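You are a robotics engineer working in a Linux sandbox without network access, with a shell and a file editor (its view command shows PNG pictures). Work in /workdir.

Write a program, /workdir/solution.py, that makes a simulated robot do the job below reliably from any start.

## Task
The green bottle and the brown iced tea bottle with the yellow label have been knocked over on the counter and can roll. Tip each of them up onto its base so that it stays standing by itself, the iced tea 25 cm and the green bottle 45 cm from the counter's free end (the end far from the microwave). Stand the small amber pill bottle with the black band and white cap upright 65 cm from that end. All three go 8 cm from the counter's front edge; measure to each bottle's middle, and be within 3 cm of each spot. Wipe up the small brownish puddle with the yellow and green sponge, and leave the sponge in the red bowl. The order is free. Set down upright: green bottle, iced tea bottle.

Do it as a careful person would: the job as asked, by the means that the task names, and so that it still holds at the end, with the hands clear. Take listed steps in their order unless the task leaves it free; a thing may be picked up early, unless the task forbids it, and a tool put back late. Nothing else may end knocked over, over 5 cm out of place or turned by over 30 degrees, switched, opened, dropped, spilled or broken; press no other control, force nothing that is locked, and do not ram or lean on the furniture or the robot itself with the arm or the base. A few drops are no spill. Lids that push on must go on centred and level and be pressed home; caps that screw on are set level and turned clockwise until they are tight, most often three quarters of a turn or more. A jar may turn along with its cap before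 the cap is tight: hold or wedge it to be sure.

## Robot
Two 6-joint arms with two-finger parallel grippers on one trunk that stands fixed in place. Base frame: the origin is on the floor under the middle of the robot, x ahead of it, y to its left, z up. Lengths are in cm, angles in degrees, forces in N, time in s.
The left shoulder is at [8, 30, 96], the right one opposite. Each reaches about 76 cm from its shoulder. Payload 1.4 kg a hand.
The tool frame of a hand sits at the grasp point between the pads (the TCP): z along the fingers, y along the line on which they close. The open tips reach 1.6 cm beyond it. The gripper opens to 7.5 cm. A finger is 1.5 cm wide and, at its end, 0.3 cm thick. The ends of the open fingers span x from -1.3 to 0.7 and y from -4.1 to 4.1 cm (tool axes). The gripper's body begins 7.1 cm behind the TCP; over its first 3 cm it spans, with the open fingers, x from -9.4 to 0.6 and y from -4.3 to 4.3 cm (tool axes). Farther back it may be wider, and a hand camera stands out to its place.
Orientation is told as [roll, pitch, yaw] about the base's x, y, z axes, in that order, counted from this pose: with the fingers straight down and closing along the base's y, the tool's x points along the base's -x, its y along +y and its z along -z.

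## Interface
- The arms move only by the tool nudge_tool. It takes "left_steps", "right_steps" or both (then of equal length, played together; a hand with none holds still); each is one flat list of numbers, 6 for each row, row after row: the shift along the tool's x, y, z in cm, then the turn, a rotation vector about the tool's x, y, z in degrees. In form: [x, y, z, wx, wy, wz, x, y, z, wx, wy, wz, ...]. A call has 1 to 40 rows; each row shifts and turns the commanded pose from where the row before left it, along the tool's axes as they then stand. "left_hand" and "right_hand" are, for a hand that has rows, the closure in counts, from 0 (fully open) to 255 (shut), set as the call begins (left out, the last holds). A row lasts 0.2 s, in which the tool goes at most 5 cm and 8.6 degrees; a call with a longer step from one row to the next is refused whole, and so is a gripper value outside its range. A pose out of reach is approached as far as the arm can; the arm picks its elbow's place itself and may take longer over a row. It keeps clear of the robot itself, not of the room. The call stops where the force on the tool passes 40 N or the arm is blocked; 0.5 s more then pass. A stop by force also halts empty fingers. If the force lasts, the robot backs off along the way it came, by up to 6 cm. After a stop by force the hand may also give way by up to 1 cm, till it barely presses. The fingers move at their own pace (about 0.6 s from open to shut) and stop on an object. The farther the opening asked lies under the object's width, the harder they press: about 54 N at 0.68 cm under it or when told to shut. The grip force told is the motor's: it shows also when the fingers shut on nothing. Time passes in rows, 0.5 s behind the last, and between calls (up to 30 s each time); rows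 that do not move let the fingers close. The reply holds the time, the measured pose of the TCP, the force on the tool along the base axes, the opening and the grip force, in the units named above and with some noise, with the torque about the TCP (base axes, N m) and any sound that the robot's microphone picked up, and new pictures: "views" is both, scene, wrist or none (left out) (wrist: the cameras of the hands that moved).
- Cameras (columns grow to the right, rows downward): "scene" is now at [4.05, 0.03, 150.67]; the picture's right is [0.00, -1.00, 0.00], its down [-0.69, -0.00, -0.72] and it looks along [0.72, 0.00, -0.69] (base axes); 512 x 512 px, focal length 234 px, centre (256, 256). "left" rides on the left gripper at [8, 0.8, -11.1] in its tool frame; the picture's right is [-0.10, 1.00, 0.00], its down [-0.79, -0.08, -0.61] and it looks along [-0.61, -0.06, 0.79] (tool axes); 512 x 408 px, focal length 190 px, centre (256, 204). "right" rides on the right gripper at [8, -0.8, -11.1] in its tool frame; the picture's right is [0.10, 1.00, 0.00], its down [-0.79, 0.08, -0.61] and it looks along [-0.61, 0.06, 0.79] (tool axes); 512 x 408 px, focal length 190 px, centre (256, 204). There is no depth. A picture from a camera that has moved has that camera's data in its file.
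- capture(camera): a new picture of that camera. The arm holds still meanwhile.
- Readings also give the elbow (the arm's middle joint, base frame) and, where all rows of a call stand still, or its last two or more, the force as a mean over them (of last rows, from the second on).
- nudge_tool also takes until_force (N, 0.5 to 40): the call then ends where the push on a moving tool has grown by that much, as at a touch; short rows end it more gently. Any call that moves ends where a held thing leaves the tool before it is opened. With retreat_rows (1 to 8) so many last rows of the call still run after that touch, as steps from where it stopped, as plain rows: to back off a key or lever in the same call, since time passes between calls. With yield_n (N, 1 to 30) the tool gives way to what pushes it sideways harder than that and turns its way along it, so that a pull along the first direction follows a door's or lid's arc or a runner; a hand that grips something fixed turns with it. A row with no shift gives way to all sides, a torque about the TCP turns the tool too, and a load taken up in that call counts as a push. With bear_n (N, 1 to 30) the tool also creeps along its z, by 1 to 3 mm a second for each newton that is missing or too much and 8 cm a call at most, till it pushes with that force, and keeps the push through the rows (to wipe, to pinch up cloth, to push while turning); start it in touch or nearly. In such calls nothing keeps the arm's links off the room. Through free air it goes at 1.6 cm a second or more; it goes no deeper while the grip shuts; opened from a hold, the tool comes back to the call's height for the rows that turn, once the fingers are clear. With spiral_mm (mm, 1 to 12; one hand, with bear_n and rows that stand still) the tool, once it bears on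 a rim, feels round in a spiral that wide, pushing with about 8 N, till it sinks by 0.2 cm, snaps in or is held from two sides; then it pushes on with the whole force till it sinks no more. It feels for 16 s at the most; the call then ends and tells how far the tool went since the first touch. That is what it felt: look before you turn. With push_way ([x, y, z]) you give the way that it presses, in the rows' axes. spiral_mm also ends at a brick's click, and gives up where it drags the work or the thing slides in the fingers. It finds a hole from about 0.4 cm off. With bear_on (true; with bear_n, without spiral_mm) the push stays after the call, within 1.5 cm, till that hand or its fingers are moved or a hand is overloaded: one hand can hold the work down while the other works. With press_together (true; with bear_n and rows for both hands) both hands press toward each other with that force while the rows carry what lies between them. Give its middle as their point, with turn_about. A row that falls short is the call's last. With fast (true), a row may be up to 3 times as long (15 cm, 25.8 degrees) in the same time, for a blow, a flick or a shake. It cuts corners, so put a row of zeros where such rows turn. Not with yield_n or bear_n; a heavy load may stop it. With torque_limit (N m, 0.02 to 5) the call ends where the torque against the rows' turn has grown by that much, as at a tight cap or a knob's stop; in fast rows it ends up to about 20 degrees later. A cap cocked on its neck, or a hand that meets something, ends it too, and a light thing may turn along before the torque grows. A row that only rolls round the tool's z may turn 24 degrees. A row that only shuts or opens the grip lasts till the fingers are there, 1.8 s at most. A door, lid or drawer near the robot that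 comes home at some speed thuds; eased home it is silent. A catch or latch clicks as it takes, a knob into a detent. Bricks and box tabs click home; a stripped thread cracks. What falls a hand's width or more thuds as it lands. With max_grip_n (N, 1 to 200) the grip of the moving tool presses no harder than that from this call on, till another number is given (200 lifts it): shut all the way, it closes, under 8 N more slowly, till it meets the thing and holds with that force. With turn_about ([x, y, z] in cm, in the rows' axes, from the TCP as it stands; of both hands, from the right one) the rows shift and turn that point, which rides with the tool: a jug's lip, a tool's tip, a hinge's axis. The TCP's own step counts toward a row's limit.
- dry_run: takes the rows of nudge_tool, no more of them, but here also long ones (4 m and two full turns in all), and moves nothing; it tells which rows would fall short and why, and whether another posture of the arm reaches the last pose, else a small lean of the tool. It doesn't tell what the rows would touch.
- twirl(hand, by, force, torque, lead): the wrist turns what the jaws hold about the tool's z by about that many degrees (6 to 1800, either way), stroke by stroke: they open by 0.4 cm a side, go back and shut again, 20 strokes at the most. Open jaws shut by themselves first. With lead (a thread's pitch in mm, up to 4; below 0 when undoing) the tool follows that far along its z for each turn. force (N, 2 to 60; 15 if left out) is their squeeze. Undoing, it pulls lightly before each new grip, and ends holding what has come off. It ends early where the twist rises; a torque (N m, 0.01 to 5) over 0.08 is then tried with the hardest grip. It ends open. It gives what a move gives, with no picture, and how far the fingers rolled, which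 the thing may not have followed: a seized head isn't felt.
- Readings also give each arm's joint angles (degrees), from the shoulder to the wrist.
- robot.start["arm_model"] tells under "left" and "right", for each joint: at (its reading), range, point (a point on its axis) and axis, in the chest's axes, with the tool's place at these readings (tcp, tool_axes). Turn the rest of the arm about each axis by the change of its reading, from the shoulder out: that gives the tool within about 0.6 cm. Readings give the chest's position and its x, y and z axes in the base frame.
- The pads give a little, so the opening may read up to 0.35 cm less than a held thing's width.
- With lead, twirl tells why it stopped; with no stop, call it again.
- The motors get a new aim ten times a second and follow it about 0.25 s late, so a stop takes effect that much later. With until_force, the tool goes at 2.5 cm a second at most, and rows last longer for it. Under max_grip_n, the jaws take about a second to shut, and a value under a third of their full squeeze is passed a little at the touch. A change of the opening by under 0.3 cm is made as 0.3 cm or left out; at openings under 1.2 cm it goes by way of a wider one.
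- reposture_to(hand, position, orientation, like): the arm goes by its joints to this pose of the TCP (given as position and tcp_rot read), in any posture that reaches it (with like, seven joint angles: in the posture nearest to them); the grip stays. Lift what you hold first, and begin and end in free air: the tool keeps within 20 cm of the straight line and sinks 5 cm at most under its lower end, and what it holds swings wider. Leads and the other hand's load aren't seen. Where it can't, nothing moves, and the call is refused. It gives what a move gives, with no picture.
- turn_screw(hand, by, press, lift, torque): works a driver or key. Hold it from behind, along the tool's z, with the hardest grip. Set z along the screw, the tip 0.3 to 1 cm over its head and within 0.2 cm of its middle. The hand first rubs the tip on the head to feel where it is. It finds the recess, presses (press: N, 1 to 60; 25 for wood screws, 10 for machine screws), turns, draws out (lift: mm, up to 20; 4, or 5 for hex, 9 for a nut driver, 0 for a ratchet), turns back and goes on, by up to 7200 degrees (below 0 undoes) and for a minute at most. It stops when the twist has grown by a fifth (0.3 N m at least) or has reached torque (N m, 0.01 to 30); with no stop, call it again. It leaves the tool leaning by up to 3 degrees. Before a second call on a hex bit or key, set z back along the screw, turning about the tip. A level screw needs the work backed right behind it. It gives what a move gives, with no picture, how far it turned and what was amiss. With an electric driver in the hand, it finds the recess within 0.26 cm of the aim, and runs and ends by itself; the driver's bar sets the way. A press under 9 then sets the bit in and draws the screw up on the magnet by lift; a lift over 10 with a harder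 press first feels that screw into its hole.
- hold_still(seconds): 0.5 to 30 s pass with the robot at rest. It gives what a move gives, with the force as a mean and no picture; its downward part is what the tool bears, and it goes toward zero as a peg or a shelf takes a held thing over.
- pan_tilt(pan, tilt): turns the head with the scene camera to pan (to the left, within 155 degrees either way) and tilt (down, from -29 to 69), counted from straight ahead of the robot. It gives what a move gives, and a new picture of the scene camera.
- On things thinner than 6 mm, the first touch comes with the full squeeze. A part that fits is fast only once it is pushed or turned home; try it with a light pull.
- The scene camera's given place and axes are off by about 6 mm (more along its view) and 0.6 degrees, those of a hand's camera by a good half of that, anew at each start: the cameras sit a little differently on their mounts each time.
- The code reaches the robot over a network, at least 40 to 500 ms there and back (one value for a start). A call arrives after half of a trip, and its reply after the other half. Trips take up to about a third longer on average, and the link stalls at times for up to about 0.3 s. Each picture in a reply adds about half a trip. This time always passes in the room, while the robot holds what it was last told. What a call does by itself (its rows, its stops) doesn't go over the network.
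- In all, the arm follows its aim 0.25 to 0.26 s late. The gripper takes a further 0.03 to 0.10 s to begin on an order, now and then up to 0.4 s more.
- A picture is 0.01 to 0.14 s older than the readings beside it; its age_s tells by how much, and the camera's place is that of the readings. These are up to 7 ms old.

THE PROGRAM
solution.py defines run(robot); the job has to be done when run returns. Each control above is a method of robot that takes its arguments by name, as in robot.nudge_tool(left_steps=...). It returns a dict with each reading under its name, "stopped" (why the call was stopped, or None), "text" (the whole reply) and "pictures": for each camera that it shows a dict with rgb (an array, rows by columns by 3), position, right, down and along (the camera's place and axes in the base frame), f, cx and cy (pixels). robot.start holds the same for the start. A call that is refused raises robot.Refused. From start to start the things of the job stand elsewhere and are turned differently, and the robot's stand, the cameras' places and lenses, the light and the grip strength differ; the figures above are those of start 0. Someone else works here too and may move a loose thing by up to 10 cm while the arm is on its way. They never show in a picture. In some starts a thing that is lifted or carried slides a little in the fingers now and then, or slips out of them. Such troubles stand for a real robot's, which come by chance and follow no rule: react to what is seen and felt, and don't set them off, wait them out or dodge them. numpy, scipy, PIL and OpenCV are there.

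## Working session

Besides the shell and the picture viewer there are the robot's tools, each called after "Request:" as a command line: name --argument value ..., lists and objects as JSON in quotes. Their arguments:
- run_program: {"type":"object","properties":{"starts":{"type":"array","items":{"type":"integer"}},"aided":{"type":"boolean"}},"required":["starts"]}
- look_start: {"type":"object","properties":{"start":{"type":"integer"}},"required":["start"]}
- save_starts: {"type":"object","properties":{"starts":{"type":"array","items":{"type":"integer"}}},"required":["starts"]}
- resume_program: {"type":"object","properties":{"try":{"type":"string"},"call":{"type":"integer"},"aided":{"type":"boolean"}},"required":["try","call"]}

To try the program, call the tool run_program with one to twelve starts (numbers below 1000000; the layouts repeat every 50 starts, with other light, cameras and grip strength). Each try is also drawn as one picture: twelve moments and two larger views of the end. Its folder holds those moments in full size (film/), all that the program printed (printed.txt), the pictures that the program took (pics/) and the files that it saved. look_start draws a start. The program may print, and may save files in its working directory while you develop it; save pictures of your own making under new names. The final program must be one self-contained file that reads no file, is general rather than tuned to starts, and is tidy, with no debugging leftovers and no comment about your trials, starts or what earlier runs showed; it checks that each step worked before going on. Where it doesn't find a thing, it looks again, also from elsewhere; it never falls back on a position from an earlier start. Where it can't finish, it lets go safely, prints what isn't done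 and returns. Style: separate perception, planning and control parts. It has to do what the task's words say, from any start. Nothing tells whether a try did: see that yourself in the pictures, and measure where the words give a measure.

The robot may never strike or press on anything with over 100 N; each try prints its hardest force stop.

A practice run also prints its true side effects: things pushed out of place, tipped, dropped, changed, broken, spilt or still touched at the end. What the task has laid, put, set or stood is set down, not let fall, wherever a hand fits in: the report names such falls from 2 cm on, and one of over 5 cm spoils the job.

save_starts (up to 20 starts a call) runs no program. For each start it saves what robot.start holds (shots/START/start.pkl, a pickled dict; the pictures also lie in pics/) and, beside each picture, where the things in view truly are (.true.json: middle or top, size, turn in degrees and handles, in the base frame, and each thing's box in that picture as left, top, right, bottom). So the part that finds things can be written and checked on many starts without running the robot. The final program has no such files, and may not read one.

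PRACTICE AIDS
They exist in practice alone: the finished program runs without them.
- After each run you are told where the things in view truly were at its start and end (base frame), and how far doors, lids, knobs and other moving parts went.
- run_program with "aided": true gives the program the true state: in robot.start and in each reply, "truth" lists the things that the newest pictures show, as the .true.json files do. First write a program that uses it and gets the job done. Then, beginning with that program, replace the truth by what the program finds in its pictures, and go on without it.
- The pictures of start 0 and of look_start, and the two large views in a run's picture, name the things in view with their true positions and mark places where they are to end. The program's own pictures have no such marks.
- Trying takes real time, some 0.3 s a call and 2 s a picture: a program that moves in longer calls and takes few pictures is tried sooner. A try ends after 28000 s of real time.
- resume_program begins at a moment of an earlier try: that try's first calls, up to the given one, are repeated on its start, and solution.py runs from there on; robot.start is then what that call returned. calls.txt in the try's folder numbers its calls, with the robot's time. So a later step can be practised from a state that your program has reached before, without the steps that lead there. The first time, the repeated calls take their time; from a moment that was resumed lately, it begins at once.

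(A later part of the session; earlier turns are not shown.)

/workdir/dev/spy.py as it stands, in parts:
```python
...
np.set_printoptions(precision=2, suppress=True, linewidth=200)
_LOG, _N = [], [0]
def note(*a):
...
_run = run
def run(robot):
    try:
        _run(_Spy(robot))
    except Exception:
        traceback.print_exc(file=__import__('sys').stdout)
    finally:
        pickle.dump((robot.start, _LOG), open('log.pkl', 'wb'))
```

Request:
run_program --starts '[34,37,5,21,10,3]' --aided true

```text
start 34: the program ran to its end; ended at 395 s after 141 calls; force stops 0; side effects: none; picture: runs/010_start34/film.png
truly, at the start (base frame, cm): pill bottle middle [57.5, 15.0, 98.6], turned 0.0 degrees; counter top top [68.5, 7.0, 92.5], turned 0.0 degrees; green bottle middle [54.7, -13.4, 95.2], turned -88.0 degrees; iced tea bottle middle [44.2, -32.1, 95.8], turned -87.0 degrees; sponge middle [44.8, 20.5, 94.1]; red bowl middle [75.8, 9.1, 95.5], turned -111.0 degrees; lid middle [34.5, -32.6, 95.8], turned -87.0 degrees; pill bottle cap middle [57.5, 15.0, 104.4], turned 0.0 degrees; second counter drawer middle [55.3, 33.0, 77.3], slid to 0.0 (shut 0.0, open 40.0); green bottle cap middle [47.6, -13.4, 95.2], turned -88.0 degrees; top counter drawer middle [55.3, -27.0, 77.3], slid to 0.0 (shut 0.0, open 40.0)
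truly, at the end (base frame, cm): pill bottle middle [41.9, 3.4, 98.6], turned 1.0 degrees; counter top top [68.5, 7.0, 92.5], turned 0.0 degrees; green bottle middle [41.3, -15.4, 99.9], turned 136.0 degrees; iced tea bottle middle [40.6, -36.7, 102.6], turned -171.0 degrees; sponge middle [75.9, 9.0, 96.3]; red bowl middle [75.8, 9.1, 95.5], turned -111.0 degrees; lid middle [40.6, -36.7, 112.4], turned -171.0 degrees
truly, parts that move: second counter drawer slides from 0 (shut) to 400 (open) mm: 0 at the start, 0 to 0 on the way, 0 at the end; top counter drawer slides from 0 (shut) to 400 (open) mm: 0 at the start, 0 to 0 on the way, 0 at the end; middle counter drawer slides from 0 (shut) to 400 (open) mm: 0 at the start, 0 to 0 on the way, 0 at the end; soup can ring pull turns from 0 (shut) to 90 (open) degrees: -0 at the start, -0 to -0 on the way, -0 at the end
0. 1.]
[84] found sponge 0.84 [12.5  81.68  1.55] [0. 0. 1.]
[84] found red bowl 0.82 [43.51 70.21  2.95] [0. 0. 1.]
[84] found iced tea bottle 0.82 [ 8.45 23.17 10.3 ] [0. 0. 1.]
[84] found pill bottle 0.76 [ 9.55 64.48  6.2 ] [0. 0. 1.]
[84] sponge share 0.00
[84] sponge share 0.00
[84] puddle [65.67 25.99 91.87  0.  ]
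[84] grasp sponge left 1.59 [44.34 21.17 94.7 ] [ 0.46  0.53 -0.71]
[86] look left [ 27.7  16.2  80.6  69.8 134.2  71.1] [0.9  0.17]
[86] again sponge [0.94 0.83]
[86]   moved sponge [-0.58 -0.4   0.33] 0.00
[93] gripped 4.04 [ 0.33 -0.08 -0.  ]
[96] look left [ 27.6  16.4  89.3  61.6 133.6  68.6] [0.14 0.22]
[96] carry 1.00 [51.38 28.29 94.7 ] [ 0.71  0.   -0.71]
[98] look left [  4.   11.9 100.8  21.8  93.3   1.8] [0.39 0.42]
[98] carry 1.00 [51.38 28.29 94.7 ] [ 0.71  0.   -0.71]
[103] down [ 0.61 -0.03  0.47] 3.58
[105] wiped [ 1.19  0.13 -0.94] 3.60
[108] carry 0.91 [42.93 39.49 94.7 ] [ 0.71  0.   -0.71]
[110] look left [-16.7  -3.4 117.   22.5  79.5 -13.2] [0.52 0.31]
[110] carry 0.91 [42.93 39.49 94.7 ] [ 0.71  0.   -0.71]
[115] down [0.64 0.14 0.36] 3.58
[119] counter [ 31.4  -60.42  92.5 ] -4.61
[119] found green bottle 0.95 [ 8.58 45.23  7.65] [0. 0. 1.]
[119] found sponge 0.83 [ 12.68 100.89   1.55] [0. 0. 1.]
[119] found red bowl 0.82 [43.51 70.2   2.95] [0. 0. 1.]
[119] found iced tea bottle 0.82 [ 8.47 23.15 10.3 ] [0. 0. 1.]
[119] found pill bottle 0.77 [ 9.55 64.46  6.2 ] [0. 0. 1.]
[119] sponge share 0.00
[119] sponge share 0.00
[119] puddle None
[119] grasp sponge left 0.66 [43.66 40.12 94.7 ] [ 0.62  0.18 -0.77]
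[121] look left [-12.4  -4.7 104.2  38.6  93.5   1.7] [0.3  0.25]
[121] again sponge [0.93 0.81]
[121]   moved sponge [-0.57 -0.2   0.25] 0.00
[126] gripped 3.98 [ 0.25 -0.05  0.07]
[129] look left [-12.   -1.2 111.   30.6  93.1   1.8] [0.23 0.18]
[129] carry -0.25 [71.86 10.55 98.89] [ 0.86 -0.25 -0.44]
[131] look left [17.6 50.2 37.8 25.9 92.1 -0.7] [0.55 0.75]
[131] again red bowl [0.9  0.86]
[131]   moved red bowl [0.12 0.18 0.09] 0.00
[131] carry -0.26 [71.98 10.72 98.98] [ 0.86 -0.25 -0.44]
[141] counter [ 31.41 -60.44  92.5 ] -4.61
[141] found green bottle 0.95 [ 8.56 45.25  7.65] [0. 0. 1.]
[141] found iced tea bottle 0.82 [ 8.47 23.16 10.3 ] [0. 0. 1.]
[141] found pill bottle 0.76 [ 9.55 64.47  6.2 ] [0. 0. 1.]
[141] found red bowl 0.62 [43.18 70.11  2.95] [0. 0. 1.]
[141] found sponge 0.53 [46.99 70.84  1.55] [0. 0. 1.]
[141] sponge share 0.53
[141] sponge share 0.53
[141] puddle None
The job is done.

start 37: the program ran to its end; ended at 749 s after 271 calls; force stops 0; side effects: none; picture: runs/010_start37/film.png
truly, at the start (base frame, cm): pill bottle middle [57.5, 5.0, 98.6], turned 0.0 degrees; counter top top [68.5, -3.0, 92.5], turned 0.0 degrees; green bottle middle [54.7, -23.4, 95.2], turned -88.0 degrees; iced tea bottle middle [44.2, -42.1, 95.8], turned -87.0 degrees; sponge middle [37.8, 7.9, 94.1]; red bowl middle [78.0, -3.6, 95.5], turned 127.0 degrees; lid middle [34.5, -42.6, 95.8], turned -87.0 degrees; green bottle cap middle [47.6, -23.4, 95.2], turned -88.0 degrees; second counter drawer middle [55.3, 23.0, 77.3], slid to 0.0 (shut 0.0, open 40.0); pill bottle cap middle [57.5, 5.0, 104.4], turned 0.0 degrees; top counter drawer middle [55.3, -37.0, 77.3], slid to 0.0 (shut 0.0, open 40.0)
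truly, at the end (base frame, cm): pill bottle middle [41.1, -5.3, 98.6], turned 0.0 degrees; counter top top [68.5, -3.0, 92.5], turned 0.0 degrees; green bottle middle [41.4, -25.0, 99.9], turned 126.0 degrees; iced tea bottle middle [40.5, -46.0, 102.6], turned -175.0 degrees; sponge middle [77.3, -5.6, 96.7]; red bowl middle [76.1, -5.9, 95.5], turned 149.0 degrees; lid middle [40.5, -46.0, 112.4], turned -175.0 degrees
truly, parts that move: second counter drawer slides from 0 (shut) to 400 (open) mm: 0 at the start, 0 to 0 on the way, 0 at the end; top counter drawer slides from 0 (shut) to 400 (open) mm: 0 at the start, 0 to 0 on the way, 0 at the end
 69.9 101.6  13.9] [0.52 0.48]
[235] in hand 1 [0.7  0.84] [ 4.43 33.54] [ 46.94  21.06 100.73] [0.53 0.01 0.85]
[235] carry -0.66 [ 49.07  -4.78 101.5 ] [ 0.86  0.05 -0.51]
[237] look left [ 48.7  37.4  52.1  47.  132.7  30.1] [0.34 0.31]
[237] in hand 5 [0.48 0.  ] [0.13 3.22] [ 47.43  -4.02 102.59] [ 0.06 -0.01  1.  ]
[237] carry 0.82 [ 48.68  -4.71 101.63] [ 0.88  0.05 -0.47]
[242] down [0.17 0.05 0.25] 5.02
[243] look left [ 49.3  32.7  71.6  26.3 136.   28.7] [0.15 0.75]
[243] in hand 5 [0.46 0.  ] [0.14 0.79] [48.05 -4.17 99.04] [-0.02  0.02  1.  ]
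[247] counter [ 33.1  -69.29  92.5 ] -10.92
[247] found green bottle 0.96 [ 8.52 44.95  7.65] [0. 0. 1.]
[247] found iced tea bottle 0.81 [ 8.1  23.46 10.3 ] [0. 0. 1.]
[247] found pill bottle 0.77 [15.58 64.8   6.2 ] [0. 0. 1.]
[247] found red bowl 0.54 [43.2  64.16  2.95] [0. 0. 1.]
[247] found sponge 0.40 [48.41 64.29  1.55] [0. 0. 1.]
[247] sponge share 0.58
[247] sponge share 0.58
[247] puddle None
[247] grasp pill bottle right 1.95 [48.76 -4.62 99.83] [ 0.77 -0.48 -0.42]
[250] look right [ 59.3  39.7  66.9  75.7 155.1 -83.7] [1.13 0.34]
[250] again pill bottle [0.8  0.81]
[250]   moved pill bottle [-0.23 -0.08  0.1 ] 0.00
[250] grasp pill bottle right 1.47 [48.5  -4.68 99.87] [ 0.71 -0.41 -0.57]
[252] look right [ 59.4  34.3  69.2  73.9 147.2 -90.2] [0.1 0.3]
[252] again pill bottle [0.79 0.86]
[252]   moved pill bottle [ 0.03  0.08 -0.05] 0.00
[257] gripped 4.52 [ 0.06 -0.03 -0.11]
[260] look right [  49.8   29.6   78.1   54.3  143.5 -110. ] [0.23 0.64]
[260] in hand 1 [0.62 0.96] [0.23 1.36] [ 48.2   -4.37 101.67] [0.   0.01 1.  ]
[260] carry 0.94 [41.19 -4.25 99.57] [ 0.74 -0.34 -0.58]
[262] look right [  57.7   20.5   90.1   58.1  143.7 -101.3] [0.18 0.28]
[262] in hand 1 [0.59 0.95] [0.04 0.16] [ 41.16  -4.23 101.75] [ 0.01 -0.01  1.  ]
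[262] carry 0.95 [41.2  -4.23 99.56] [ 0.74 -0.34 -0.58]
[265] down [ 0.13 -0.19  0.09] 4.52
[266] look right [  58.1   20.3   98.9   47.3  146.  -101.7] [0.07 0.24]
[266] in hand 1 [0.42 0.95] [1.59 8.02] [40.37 -4.17 98.95] [ 0.09 -0.06  0.99]
[271] counter [ 33.02 -69.28  92.5 ] -10.92
[271] found green bottle 0.96 [ 8.56 44.95  7.65] [0. 0. 1.]
[271] found iced tea bottle 0.81 [ 8.16 23.47 10.3 ] [0. 0. 1.]
[271] found pill bottle 0.77 [ 8.5  64.67  6.2 ] [0. 0. 1.]
[271] found red bowl 0.54 [43.26 64.21  2.95] [0. 0. 1.]
[271] found sponge 0.41 [48.58 64.42  1.55] [0. 0. 1.]
[271] sponge share 0.58
[271] sponge share 0.58
[271] puddle None
The job is done.

start 5: the program ran to its end; ended at 410 s after 145 calls; force stops 0; side effects: none; picture: runs/010_start5/film.png
truly, at the start (base frame, cm): pill bottle middle [57.5, 25.0, 98.6], turned 0.0 degrees; counter top top [68.5, 17.0, 92.5], turned 0.0 degrees; green bottle middle [54.7, -3.4, 95.2], turned -88.0 degrees; iced tea bottle middle [44.2, -22.1, 95.8], turned -87.0 degrees; sponge middle [41.1, 37.6, 94.1]; red bowl middle [79.9, 18.6, 95.5], turned -54.0 degrees; lid middle [34.5, -22.6, 95.8], turned -87.0 degrees; pill bottle cap middle [57.5, 25.0, 104.4], turned 0.0 degrees; second counter drawer middle [55.3, 43.0, 77.3], slid to 0.0 (shut 0.0, open 40.0); green bottle cap middle [47.6, -3.4, 95.2], turned -88.0 degrees
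truly, at the end (base frame, cm): pill bottle middle [41.4, 13.6, 98.6], turned 13.0 degrees; counter top top [68.5, 17.0, 92.5], turned 0.0 degrees; green bottle middle [41.2, -5.8, 99.9], turned 141.0 degrees; iced tea bottle middle [40.3, -24.3, 102.6], turned 129.0 degrees; sponge middle [45.7, 49.0, 95.7]; red bowl middle [79.9, 18.6, 95.5], turned -54.0 degrees
truly, parts that move: second counter drawer slides from 0 (shut) to 400 (open) mm: 0 at the start, 0 to 0 on the way, 0 at the end; top counter drawer slides from 0 (shut) to 400 (open) mm: 0 at the start, 0 to 0 on the way, 0 at the end; middle counter drawer slides from 0 (shut) to 400 (open) mm: 0 at the start, 0 to 0 on the way, 0 at the end
107] sponge share 0.00
[107] sponge share 0.00
[107] puddle None
[107] grasp sponge left 0.10 [41.34 49.64 94.7 ] [ 0.93  0.1  -0.34]
[109] look left [-42.8 -13.1 130.6  -2.4  54.4 -15.4] None
[109] again sponge [0.42 0.85]
[109]   moved sponge [-0.05  0.2  -0.41] 0.00
[116] gripped 2.66 [0.38 0.11 0.61]
Starting over with the sponge: the sponge has slipped from the fingers
[122] counter [ 33.48 -50.77  92.5 ] 3.58
[122] found green bottle 0.98 [ 8.41 44.88  7.65] [0. 0. 1.]
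[122] found sponge 0.88 [ 11.18 100.97   1.55] [0. 0. 1.]
[122] found red bowl 0.87 [47.4  69.41  2.95] [0. 0. 1.]
[122] found iced tea bottle 0.80 [ 7.98 25.97 10.3 ] [0. 0. 1.]
[122] found pill bottle 0.77 [ 8.83 64.65  6.2 ] [0. 0. 1.]
[122] sponge share 0.00
[122] sponge share 0.00
[122] puddle None
[122] grasp sponge left 0.10 [40.98 49.53 94.7 ] [ 0.91  0.23 -0.34]
[124] look left [-38.6 -17.4 133.9  -3.9  66.1 -10.2] None
[124] again sponge [0.44 0.8 ]
[124]   moved sponge [ 0.03  0.29 -0.56] 0.00
[131] gripped 0.82 [-0.6   0.15 -0.92]
Starting over with the sponge: the fingers have missed the sponge
[135] counter [ 33.48 -50.77  92.5 ] 3.58
[135] found green bottle 0.98 [ 8.41 44.88  7.65] [0. 0. 1.]
[135] found red bowl 0.87 [47.39 69.41  2.95] [0. 0. 1.]
[135] found iced tea bottle 0.79 [ 7.99 25.97 10.3 ] [0. 0. 1.]
[135] found pill bottle 0.77 [ 8.83 64.65  6.2 ] [0. 0. 1.]
[135] found sponge 0.36 [10.73 44.52  1.55] [0. 0. 1.]
[135] sponge share 0.00
[135] found sponge 0.26 [12.58 99.79  1.55] [0. 0. 1.]
[135] sponge share 0.00
[135] puddle [100.44  14.95 102.62   0.  ]
[137] found None 0.00 None None
[137] sponge share 0.00
[137] found None 0.00 None None
[137] sponge share 0.00
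[137] puddle [100.44  14.95 102.62   0.  ]
[139] found sponge 0.25 [12.67 99.62  1.55] [0. 0. 1.]
[139] sponge share 0.00
[139] found sponge 0.25 [12.67 99.62  1.55] [0. 0. 1.]
[139] sponge share 0.00
[139] puddle [100.44  14.95 102.62   0.  ]
[141] look left [ -0.4  -5.   54.6  80.   90.  -59.7] [0.92 1.11]
[142] found None 0.00 None None
[142] sponge share 0.00
[142] found None 0.00 None None
[142] sponge share 0.00
[142] puddle [100.44  14.95 102.62   0.  ]
[144] look right [ -0.5  -5.1  55.1  79.5  89.9 -59.8] [0.5  1.29]
[145] found sponge 0.18 [ 12.2  100.7    1.55] [0. 0. 1.]
[145] sponge share 0.00
[145] found sponge 0.18 [ 12.2  100.7    1.55] [0. 0. 1.]
[145] sponge share 0.00
[145] puddle [100.44  14.95 102.62   0.  ]
Not done: the puddle is not wiped up, and the sponge is not put away

start 21: the program ran to its end; ended at 415 s after 147 calls; force stops 1, the hardest at 40 N; side effects: none; picture: runs/010_start21/film.png
truly, at the start (base frame, cm): pill bottle middle [52.5, 30.0, 98.6], turned 0.0 degrees; counter top top [63.5, 22.0, 92.5], turned 0.0 degrees; green bottle middle [49.7, 1.6, 95.2], turned -88.0 degrees; iced tea bottle middle [39.2, -17.1, 95.8], turned -87.0 degrees; sponge middle [42.1, 41.3, 94.1]; red bowl middle [70.3, 39.9, 95.5], turned 32.0 degrees; pill bottle cap middle [52.5, 30.0, 104.4], turned 0.0 degrees; lid middle [29.5, -17.6, 95.8], turned -87.0 degrees; green bottle cap middle [42.6, 1.6, 95.2], turned -88.0 degrees; second counter drawer middle [50.3, 48.0, 77.3], slid to 0.0 (shut 0.0, open 40.0)
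truly, at the end (base frame, cm): pill bottle middle [36.5, 20.3, 98.6], turned -29.0 degrees; counter top top [63.5, 22.0, 92.5], turned 0.0 degrees; green bottle middle [36.3, 0.4, 99.9], turned 82.0 degrees; iced tea bottle middle [34.3, -19.8, 102.6], turned 145.0 degrees; sponge middle [51.0, 31.5, 95.7]; red bowl middle [70.3, 39.9, 95.5], turned 32.0 degrees
truly, parts that move: second counter drawer slides from 0 (shut) to 400 (open) mm: 0 at the start, 0 to 0 on the way, 0 at the end; top counter drawer slides from 0 (shut) to 400 (open) mm: 0 at the start, 0 to 0 on the way, 0 at the end
25.22 89.35  0.  ]
[108] grasp sponge left 1.29 [39.64 42.64 94.7 ] [ 0.44 -0.47 -0.77]
[110] look left [-36.4  12.9  82.4  74.4  51.7 -76.6] [0.19 0.23]
[110] again sponge [0.89 0.89]
[110]   moved sponge [-0.23  0.    0.13] 0.00
[115] gripped 2.65 [ 0.16  0.25 -0.36]
[117] look left [-33.1  12.9  94.9  60.1  52.3 -72.9] [0.08 0.42]
[117] carry 0.79 [50.02 38.67 94.7 ] [ 0.52  0.38 -0.77]
[119] look left [ -8.2  11.8  97.7  30.4 107.3  24.3] [1.08 1.26]
[119] carry 0.79 [50.02 38.67 94.7 ] [ 0.52  0.38 -0.77]
[125] down [ 0.55  0.07 -0.46] 2.65
[126]   reply: stopped in row 20 (left hand): the force on the tool passed its limit at 40 N (the readings are from after the stop); the commanded pose is now the measured one None
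Starting over with the sponge: the left arm was stopped: stopped in row 20 (left hand): the force on the tool passed its limit at 40 N (the readings are from after the stop); the commanded pose is now the measured one
[126] carry 0.95 [47.39 30.54 94.7 ] [ 0.64  0.   -0.77]
[128] look left [ -3.3   5.2 106.9  25.3  88.9   1.3] [0.05 0.82]
[128] carry 0.95 [47.39 30.54 94.7 ] [ 0.64  0.   -0.77]
[133] down [ 0.7  -0.08 -0.49] 2.65
[137] counter [ 26.93 -44.33  92.5 ] 8.78
[137] found green bottle 0.88 [ 8.21 44.84  7.65] [0. 0. 1.]
[137] found pill bottle 0.79 [ 8.59 64.54  6.2 ] [0. 0. 1.]
[137] found iced tea bottle 0.78 [ 6.46 24.72 10.3 ] [0. 0. 1.]
[137] found red bowl 0.78 [41.99 83.91  2.95] [0. 0. 1.]
[137] found sponge 0.30 [10.48 44.9   1.55] [0. 0. 1.]
[137] sponge share 0.00
[137] found sponge 0.11 [23.43 75.55  1.55] [0. 0. 1.]
[137] sponge share 0.00
[137] puddle [54.11 26.4  76.48  0.  ]
[139] found sponge 0.05 [23.27 74.83  1.55] [0. 0. 1.]
[139] sponge share 0.00
[139] found sponge 0.05 [23.27 74.83  1.55] [0. 0. 1.]
[139] sponge share 0.00
[139] puddle [54.11 26.4  76.48  0.  ]
[141] found None 0.00 None None
[141] sponge share 0.00
[141] found None 0.00 None None
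[141] sponge share 0.00
[141] puddle [54.11 26.4  76.48  0.  ]
[143] look left [  0.5  -4.5  53.8  80.5  91.  -59.3] [0.53 0.57]
[144] found None 0.00 None None
[144] sponge share 0.00
[144] found None 0.00 None None
[144] sponge share 0.00
[144] puddle [54.11 26.4  76.48  0.  ]
[146] look right [ -0.1  -5.2  55.2  79.6  89.9 -59.8] [1.02 0.84]
[147] found None 0.00 None None
[147] sponge share 0.00
[147] found None 0.00 None None
[147] sponge share 0.00
[147] puddle [54.11 26.4  76.48  0.  ]
Not done: the puddle is not wiped up, and the sponge is not put away

start 10: the program ran to its end; ended at 400 s after 148 calls; force stops 0; side effects: red bowl was pushed out of place; picture: runs/010_start10/film.png
truly, at the start (base frame, cm): pill bottle middle [57.5, 25.0, 98.6], turned 0.0 degrees; counter top top [68.5, 17.0, 92.5], turned 0.0 degrees; green bottle middle [54.7, -3.4, 95.2], turned -88.0 degrees; iced tea bottle middle [44.2, -22.1, 95.8], turned -87.0 degrees; sponge middle [41.9, 34.7, 94.1]; red bowl middle [70.4, 13.3, 95.5], turned -105.0 degrees; lid middle [34.5, -22.6, 95.8], turned -87.0 degrees; pill bottle cap middle [57.5, 25.0, 104.4], turned 0.0 degrees; second counter drawer middle [55.3, 43.0, 77.3], slid to 0.0 (shut 0.0, open 40.0); green bottle cap middle [47.6, -3.4, 95.2], turned -88.0 degrees
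truly, at the end (base frame, cm): pill bottle middle [41.6, 15.9, 98.6], turned 10.0 degrees; green bottle middle [41.0, -3.3, 99.9], turned 169.0 degrees; iced tea bottle middle [41.3, -25.2, 102.6], turned -144.0 degrees; sponge middle [67.1, 21.8, 97.7]; red bowl middle [68.9, 19.7, 95.5], turned -103.0 degrees; lid middle [41.3, -25.2, 112.4], turned -144.0 degrees
truly, parts that move: second counter drawer slides from 0 (shut) to 400 (open) mm: 0 at the start, 0 to 0 on the way, 0 at the end; top counter drawer slides from 0 (shut) to 400 (open) mm: 0 at the start, 0 to 0 on the way, 0 at the end; middle counter drawer slides from 0 (shut) to 400 (open) mm: 0 at the start, 0 to 0 on the way, 0 at the end
95] [0. 0. 1.]
[114] found None 0.00 None None
[114] found red bowl 0.35 [35.19 66.78  2.95] [0. 0. 1.]
[114] found None 0.00 None None
[114] puddle None
[116] found red bowl 0.16 [37.27 66.3   2.95] [0. 0. 1.]
[116] found None 0.00 None None
[116] found red bowl 0.16 [37.27 66.3   2.95] [0. 0. 1.]
[116] found None 0.00 None None
[116] puddle None
[118] look left [  0.3  -5.   55.1  79.8  90.2 -59.2] [1.12 0.78]
[119] found red bowl 0.60 [34.53 68.33  2.95] [0. 0. 1.]
[119] found None 0.00 None None
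[119] sponge share 0.32
[119] sponge share 0.32
[119] puddle None
[119] grasp green bottle right 1.99 [49.48 -4.39 94.87] [ 0.48  0.31 -0.82]
[121] look right [28.6 24.7 67.8 50.8 87.7  0.5] [0.52 0.61]
[121] again green bottle [0.9  0.93]
[121]   moved green bottle [ 0.4   0.13 -0.18] 0.67
[125] gripped 5.16 [-0.1   0.   -0.51]
[128] look right [29.  29.1 71.3 45.4 86.9 -0.1] [0.15 0.24]
[128] in hand 1 [0.96 0.93] [1.42 4.94] [48.13 -5.   96.86] [-0.83 -0.55  0.14]
[128] carry 0.90 [40.15 -3.06 99.16] [ 0.7  -0.32 -0.64]
[131] look right [ 57.2  24.1  85.8  59.9 137.  -98.8] [0.72 1.15]
[131] in hand 1 [0.96 0.56] [0.65 2.89] [ 41.18  -3.07 101.72] [ 0.09 -0.02  1.  ]
[131] carry 0.82 [40.46 -3.06 99.18] [ 0.73 -0.32 -0.6 ]
[136] down [ 0.35  0.02 -0.64] 5.15
[137] look right [ 58.6  24.   96.   47.3 144.1 -97.6] [0.18 0.36]
[137] in hand 1 [0.96 0.83] [0.78 3.11] [40.61 -3.08 99.6 ] [ 0.01 -0.03  1.  ]
[141] counter [ 32.97 -48.47  92.5 ] 5.42
[141] found green bottle 0.94 [ 7.72 45.74  7.65] [0. 0. 1.]
[141] found iced tea bottle 0.79 [ 8.47 24.34 10.3 ] [0. 0. 1.]
[141] found pill bottle 0.65 [ 8.76 64.46  6.2 ] [0. 0. 1.]
[141] found sponge 0.34 [10.17 45.58  1.55] [0. 0. 1.]
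[141] found red bowl 0.30 [35.48 67.15  2.95] [0. 0. 1.]
[141] found red bowl 0.30 [35.48 67.15  2.95] [0. 0. 1.]
[141] found None 0.00 None None
[141] puddle None
[143] found red bowl 0.47 [34.65 67.34  2.95] [0. 0. 1.]
[143] found None 0.00 None None
[143] found red bowl 0.47 [34.65 67.34  2.95] [0. 0. 1.]
[143] found None 0.00 None None
[143] puddle None
[145] found red bowl 0.16 [37.67 66.06  2.95] [0. 0. 1.]
[145] found None 0.00 None None
[145] found red bowl 0.16 [37.67 66.06  2.95] [0. 0. 1.]
[145] found None 0.00 None None
[145] puddle None
[147] look left [ -0.8  -4.7  54.6  79.8  89.5 -60. ] [0.11 0.12]
[148] found red bowl 0.60 [34.69 68.19  2.95] [0. 0. 1.]
[148] found None 0.00 None None
[148] sponge share 0.33
[148] sponge share 0.33
[148] puddle None
The job is done.

start 3: the program ran to its end; ended at 557 s after 210 calls; force stops 0; side effects: none; picture: runs/010_start3/film.png
truly, at the start (base frame, cm): pill bottle middle [57.5, 35.0, 98.6], turned 0.0 degrees; counter top top [68.5, 27.0, 92.5], turned 0.0 degrees; green bottle middle [54.7, 6.6, 95.2], turned -88.0 degrees; iced tea bottle middle [44.2, -12.1, 95.8], turned -87.0 degrees; sponge middle [38.3, 58.4, 94.1]; red bowl middle [78.8, 40.6, 95.5], turned 156.0 degrees; pill bottle cap middle [57.5, 35.0, 104.4], turned 0.0 degrees; green bottle cap middle [47.6, 6.6, 95.2], turned -88.0 degrees; lid middle [34.5, -12.6, 95.8], turned -87.0 degrees; second counter drawer middle [55.3, 53.0, 77.3], slid to 0.0 (shut 0.0, open 40.0)
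truly, at the end (base frame, cm): pill bottle middle [41.5, 24.9, 98.6], turned 1.0 degrees; counter top top [68.5, 27.0, 92.5], turned 0.0 degrees; green bottle middle [41.4, 4.9, 99.9], turned -164.0 degrees; iced tea bottle middle [39.8, -14.3, 102.6], turned 81.0 degrees; sponge middle [77.9, 40.1, 96.7]; red bowl middle [78.9, 40.6, 95.5], turned 156.0 degrees
truly, parts that move: second counter drawer slides from 0 (shut) to 400 (open) mm: 0 at the start, 0 to 0 on the way, 0 at the end; top counter drawer slides from 0 (shut) to 400 (open) mm: 0 at the start, 0 to 0 on the way, 0 at the end
6] found iced tea bottle 0.78 [ 7.06 25.87 10.3 ] [0. 0. 1.]
[156] found red bowl 0.75 [45.22 80.05  2.95] [0. 0. 1.]
[156] sponge share 0.00
[156] sponge share 0.00
[156] puddle [58.78 25.16 89.53  0.  ]
[156] grasp sponge left 1.83 [36.23 56.01 94.7 ] [ 0.32  0.63 -0.71]
[158] look left [-35.5   0.6 103.8  36.9 106.8  22.8] [2.17 0.68]
[158] again sponge [0.87 0.8 ]
[158]   moved sponge [ 0.01 -0.19  0.11] 0.00
[163] gripped 3.97 [ 0.17  0.16 -0.04]
[166] look left [-33.6   6.8 105.7  31.  108.5  24.7] [0.17 0.39]
[166] carry 1.00 [49.08 45.57 94.7 ] [ 0.69  0.15 -0.71]
[168] look left [-21.8  13.4  97.1  27.4  82.1  -2.7] [0.84 0.76]
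[168] carry 0.80 [51.04 45.98 94.7 ] [ 0.69  0.15 -0.71]
[170] look left [-21.3  21.5  87.9  29.3  81.4  -3.5] [0.13 0.42]
[170] carry 0.80 [51.04 45.98 94.7 ] [ 0.69  0.15 -0.71]
[175] down [ 0.69  0.01 -0.34] 3.58
[176] wiped [ 2.66  0.51 -0.46] 3.58
[179] carry 0.95 [37.28 50.01 94.7 ] [ 0.71  0.   -0.71]
[181] look left [-42.5   3.1 108.9  34.5  59.7 -29.5] [1.04 0.81]
[181] carry 0.95 [37.28 50.01 94.7 ] [ 0.71  0.   -0.71]
[187] down [ 0.52  0.09 -0.27] 3.58
[191] counter [ 32.22 -40.01  92.5 ] 12.05
[191] found green bottle 0.94 [ 8.38 44.96  7.65] [0. 0. 1.]
[191] found sponge 0.83 [ 8.14 89.94  1.55] [0. 0. 1.]
[191] found pill bottle 0.78 [ 8.68 64.82  6.2 ] [0. 0. 1.]
[191] found iced tea bottle 0.78 [ 7.09 25.86 10.3 ] [0. 0. 1.]
[191] found red bowl 0.75 [45.15 79.99  2.95] [0. 0. 1.]
[191] sponge share 0.00
[191] sponge share 0.00
[191] puddle None
[191] grasp sponge left 0.46 [36.94 49.64 94.7 ] [ 0.96  0.1  -0.26]
[193] look left [-51.7 -18.8 137.5  -5.7  44.5 -10. ] None
[193] again sponge [0.64 0.62]
[193]   moved sponge [-0.37  0.07 -0.66] 0.00
[198] gripped 3.26 [0.07 0.1  0.15]
[201] look left [-45.  -12.  145.8 -21.8  55.3  -5.3] None
[201] carry -0.16 [71.76 39.45 99.76] [ 0.91  0.13 -0.39]
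[203] look left [-8.3 49.6 36.6 29.1 87.4  3.2] [1.48 0.83]
[203] again red bowl [0.94 0.81]
[203]   moved red bowl [ 0.13  0.26 -0.27] 0.00
[203] carry -0.19 [71.89 39.69 99.49] [ 0.91  0.13 -0.39]
[210] counter [ 32.22 -40.    92.5 ] 12.05
[210] found green bottle 0.93 [ 8.38 44.96  7.65] [0. 0. 1.]
[210] found pill bottle 0.78 [ 8.68 64.82  6.2 ] [0. 0. 1.]
[210] found iced tea bottle 0.77 [ 7.09 25.86 10.3 ] [0. 0. 1.]
[210] found red bowl 0.63 [44.32 79.49  2.95] [0. 0. 1.]
[210] found sponge 0.33 [10.83 45.16  1.55] [0. 0. 1.]
[210] sponge share 0.24
[210] sponge share 0.24
[210] puddle None
The job is done.
```

```bash
cd /workdir/runs; for d in 010_*; do echo $d $(stat -c %y $d/solution.py | cut -c12-19) $(stat -c %y $d/fit_004_0.png | cut -c12-19) $(stat -c %y $d/log.pkl | cut -c12-19); done
```

```text
010_start10 11:23:27 11:24:19 11:53:45
010_start21 11:24:28 11:25:27 11:49:28
010_start3 11:23:25 11:24:24 11:57:08
010_start34 11:24:26 11:25:19 11:49:49
010_start37 11:23:27 11:24:26 12:13:11
010_start5 11:23:28 11:24:28 11:47:30
```

```bash
cd /workdir; sed -i 's|^    print(f"\[{len(_LOG)}\]", \(.*\))$|    print(f"[{len(_LOG)}]", \1, file=_NOTES, flush=True)|; s|^_LOG, _N = \[\], \[0\]|_LOG, _N = [], [0]\n_NOTES = None|' dev/spy.py; python3 - <<'EOF'
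s=open('/workdir/dev/spy.py').read()
s=s.replace("def run(robot):\n    try:","_print = print\ndef print(*a, **k):\n    if 'file' not in k: _print(f'[{len(_LOG)}] ###', *a, file=_NOTES, flush=True)\n    _print(*a, **k)\ndef run(robot):\n    global _NOTES\n    _NOTES = open('notes.txt', 'w')\n    try:")
open('/workdir/dev/spy.py','w').write(s)
EOF
cat > dev/n.sh <<'EOF'
#!/bin/bash
# dev/n.sh run from to
f=/workdir/runs/$1/notes.txt; [ -f $f ] || f=/workdir/runs/$1/printed.txt
grep -v "sponge share\|found None\|\] counter\|puddle None" $f | awk -v a=${2:-0} -v b=${3:-9999} '{n=substr($1,2)+0; if($1!~/^\[/) n=l; l=n; if(n>=a&&n<=b) print}' | sed 's/  */ /g; s/\[ /[/g; s/ bottle//' | cut -c1-150
EOF
chmod +x dev/n.sh; dev/n.sh 010_start10 0 113 | grep -v found
```

```text
[4] puddle [54.22 24.28 88.01 0. ]
[4] grasp green right 1.96 [54.52 -2.56 94.89] [0.64 0.02 -0.77]
[6] look right [34. 42.4 40.8 60.8 110.7 25.5] [0.96 5.08]
[6] again green [0.93 0.9 ]
[6] moved green [0.46 -0.04 -0.13] 0.63
[12] gripped 5.29 [0.04 -0.13 0.03]
[14] look right [32.5 42.1 52.8 48.3 109.5 28.6] [0.17 0.7 ]
[14] in hand 1 [0.94 0.81] [3.76 4.81] [53.19 -2.81 94.4 ] [-1. -0.03 0.1 ]
[14] carry 0.35 [37.88 -2.33 98.97] [0.67 -0.22 -0.7 ]
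[15] reply: stopped in row 15 (right hand): the held thing left the tool; the commanded pose is now the measured one None
Starting over with the green: the green bottle has slipped from the fingers
[19] puddle [52.67 24.37 88.09 0. ]
[19] grasp iced tea right 1.96 [44.78 -21.02 95.44] [0.42 0.02 -0.91]
[21] look right [12.8 11.1 80.2 61. 93.9 13.8] [0.54 1.1 ]
[21] again iced tea [0.79 0.79]
[21] moved iced tea [0.29 0.01 -0.17] 0.81
[25] gripped 6.34 [0.04 -0.19 -0.15]
[28] look right [12.1 14.5 86.8 56.7 93.6 11.7] [0.23 0.27]
[28] in hand 1 [0.58 0.58] [0.31 2.16] [42.62 -21.33 98.33] [-1. -0.05 0.04]
[28] carry 0.81 [40.81 -23.06 101.52] [0.38 0.84 -0.39]
[31] look right [-18.6 2.2 120.9 38.8 26.8 110.2] [1.03 0.47]
[31] in hand 1 [0.46 0.72] [0.91 3.03] [41.26 -22.51 104.18] [-0.01 0.01 1. ]
[31] carry 0.35 [40.6 -23.38 101.19] [0.36 0.82 -0.44]
[37] down [0.11 0.2 -0.35] 6.34
[38] look right [-20.4 6. 121.9 39.6 24.3 104. ] [0.21 0.61]
[38] in hand 1 [0.47 0.78] [0.54 0.5 ] [40.79 -23.42 103.11] [-0.04 -0.02 1. ]
[42] puddle [54.67 24.3 88.05 0. ]
[42] grasp pill left 1.90 [56.74 25.07 101.3 ] [0.86 -0.06 -0.5 ]
[44] look left [6.4 -4.5 110.2 13.8 91.8 1. ] [1.17 2.57]
[44] again pill [0.66 0.42]
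[44] moved pill [0.31 -0.02 -0.15] 0.00
[48] gripped 5.09 [-0.05 0.18 0.01]
[51] look left [4.5 15.3 91.4 14.2 86.7 -4.2] [0.34 0.33]
[51] in hand 5 [0.43 0.49] [0.27 7.76] [57.44 24.89 101.22] [0.15 -0. 0.99]
[51] carry 0.99 [39.38 16.65 101.4 ] [0.93 0.01 -0.38]
[53] look left [33.4 -19. 129. 5.2 120.6 9.9] [0.42 0.87]
[53] in hand 1 [0.52 0. ] [0.25 6.02] [40.45 16.35 102.17] [-0.11 0. 0.99]
[53] carry 0.68 [40.21 16.63 101.24] [0.88 0.03 -0.47]
[58] down [0.61 -0.21 -0.06] 5.08
[59] look left [32. -13.9 130.2 3.7 120.2 13.8] None
[59] in hand 5 [0.42 0.09] [0.31 5.75] [41.49 16.37 98.46] [0.06 0.02 1. ]
[63] puddle [54. 24.28 88.07 0. ]
[63] grasp sponge left 1.79 [41.19 34.49 94.7 ] [0.33 -0.55 -0.77]
[65] look left [-19.8 13.1 82.2 75.4 52.2 -76.9] [0.98 0.87]
[65] again sponge [0.93 0.82]
[65] moved sponge [-0.19 -0.02 0.13] 0.00
[71] gripped 3.72 [-0. -0.04 0.07]
[73] look left [-18.6 12.3 94.8 63.3 51.8 -74.9] None
[73] carry 1.00 [50.36 36.95 94.7 ] [0.64 0. -0.77]
[75] look left [-11.2 14.4 93.2 32.4 82.8 -11.9] [0.4 0.52]
[75] carry 1.00 [50.36 36.95 94.7 ] [0.64 0. -0.77]
[79] down [0.51 0.02 0.32] 3.46
[80] wiped [3.2 0.54 -0.46] 3.46
[83] carry 0.96 [39.66 41.6 94.7 ] [0.64 0. -0.77]
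[85] look left [-23.2 -2.5 113.6 32.3 76.3 -20.9] [0.15 0.5 ]
[85] carry 0.96 [39.66 41.6 94.7 ] [0.64 0. -0.77]
[88] down [0.61 0.31 0.4 ] 3.46
[92] grasp sponge left 1.79 [38.57 43.92 94.7 ] [0.75 -0.33 -0.57]
[94] look left [-43. -4.4 108.2 45.9 42.7 -54.7] [0.3 0.37]
[94] again sponge [0.73 0.82]
[94] moved sponge [-0.07 -0.03 0.02] 0.00
[98] gripped 4.22 [0.14 0.02 -0.05]
[101] look left [-37.8 -2.4 117.6 31.5 45.8 -47.9] None
[101] carry 0.86 [68.77 13.57 96.85] [0.79 -0.21 -0.57]
[103] look left [14.8 50.7 34.7 39.1 90.6 -4. ] [0.63 0.83]
[103] again red bowl [0.91 0.62]
[103] moved red bowl [0.09 -0.02 0.17] 0.00
[103] carry 0.13 [66.54 14.16 98.22] [0.79 -0.21 -0.57]
```

```bash
cd /workdir && ls && wc -l parts/*.py dev/*.py && cat dev/b.sh && cat dev/spy.py && cat dev/n.sh
```

```text
dev
old
parts
pics
runs
shots
solution.py
start0
view
    13 parts/00_head.py
   229 parts/10_geom.py
   183 parts/20_world.py
   452 parts/30_percept.py
   340 parts/40_plan.py
   146 parts/50_control.py
   263 parts/60_job.py
    40 dev/common.py
    10 dev/edge.py
    19 dev/errfit.py
    16 dev/handpic.py
    48 dev/ik.py
    26 dev/kin.py
     9 dev/mont.py
    11 dev/montage.py
    24 dev/ortho.py
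    22 dev/prof.py
    12 dev/pud.py
    51 dev/reg.py
     5 dev/reg2.py
    23 dev/rep.py
    43 dev/spy.py
    21 dev/stats.py
     9 dev/sub.py
    18 dev/t_hand.py
    10 dev/t_kin.py
    24 dev/t_plan.py
    12 dev/t_reg.py
    14 dev/t_scene.py
    33 dev/x2.py
    16 dev/x3.py
  2142 total
#!/bin/bash
cd /workdir; cat parts/*.py dev/spy.py "$@" > solution.py; python3 -c "import solution"


# ---- development only ----
import pickle, traceback, time as _time
np.set_printoptions(precision=2, suppress=True, linewidth=200)
_LOG, _N = [], [0]
_NOTES = None
def note(*a):
    print(f"[{len(_LOG)}]", *[("%.2f" % x if isinstance(x, (float, np.floating)) else np.round(x, 2) if isinstance(x, tuple) else x) for x in a], file=_NOTES, flush=True)
def shot(view, things):
    im = np.clip(view.rgb * 80, 0, 255); im[..., 2] += 50 * (1 - view.free); im = np.clip(im, 0, 255).astype('u1')
    for t in things:
        for c, p in t.kind.parts:
            o = view.outline(transform(t.pose, p))
            cv2.polylines(im, [(np.clip(o, -3000, 3000) * 16).astype('i4')], True, (255, 0, 255), 1, cv2.LINE_AA, 4)
    cv2.imwrite('fit_%03d_%d.png' % (len(_LOG), _N[0]), im[..., ::-1]); _N[0] += 1
class _Spy:
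    def __init__(self, robot):
        self._r, self.start, self.Refused = robot, robot.start, robot.Refused
        self._t = open('calls_full.txt', 'w')
    def __getattr__(self, name):
        def call(**k):
            r = getattr(self._r, name)(**k)
            _LOG.append((name, k, r))
            s = 'left' if 'left_steps' in k else 'right'
            self._t.write(f"[{len(_LOG)}] {name} {({a: (len(b) // 6 if 'steps' in a else b) for a, b in k.items()})} t={r.get('time')} p={r.get(s + '_position')} F={r.get(s + '_wrist_force')} w={r.get(s + '_grip_width')} g={r.get(s + '_grip_force')} stop={r.get('stopped')} | {r['text'][:r['text'].find('time')][:300]!r}\n"); self._t.flush()
            if r.get('stopped') or 'sound' in r: note('  reply:', r.get('stopped'), r.get('sound'))
            return r
        return call
_run = run
_print = print
def print(*a, **k):
    if 'file' not in k: _print(f'[{len(_LOG)}] ###', *a, file=_NOTES, flush=True)
    _print(*a, **k)
def run(robot):
    global _NOTES
    _NOTES = open('notes.txt', 'w')
    try:
        _run(_Spy(robot))
    except Exception:
        traceback.print_exc(file=__import__('sys').stdout)
    finally:
        pickle.dump((robot.start, _LOG), open('log.pkl', 'wb'))
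#!/bin/bash
# dev/n.sh run from to
f=/workdir/runs/$1/notes.txt; [ -f $f ] || f=/workdir/runs/$1/printed.txt
grep -v "sponge share\|found None\|\] counter\|puddle None" $f | awk -v a=${2:-0} -v b=${3:-9999} '{n=substr($1,2)+0; if($1!~/^\[/) n=l; l=n; if(n>=a&&n<=b) print}' | sed 's/  */ /g; s/\[ /[/g; s/ bottle//' | cut -c1-150
```

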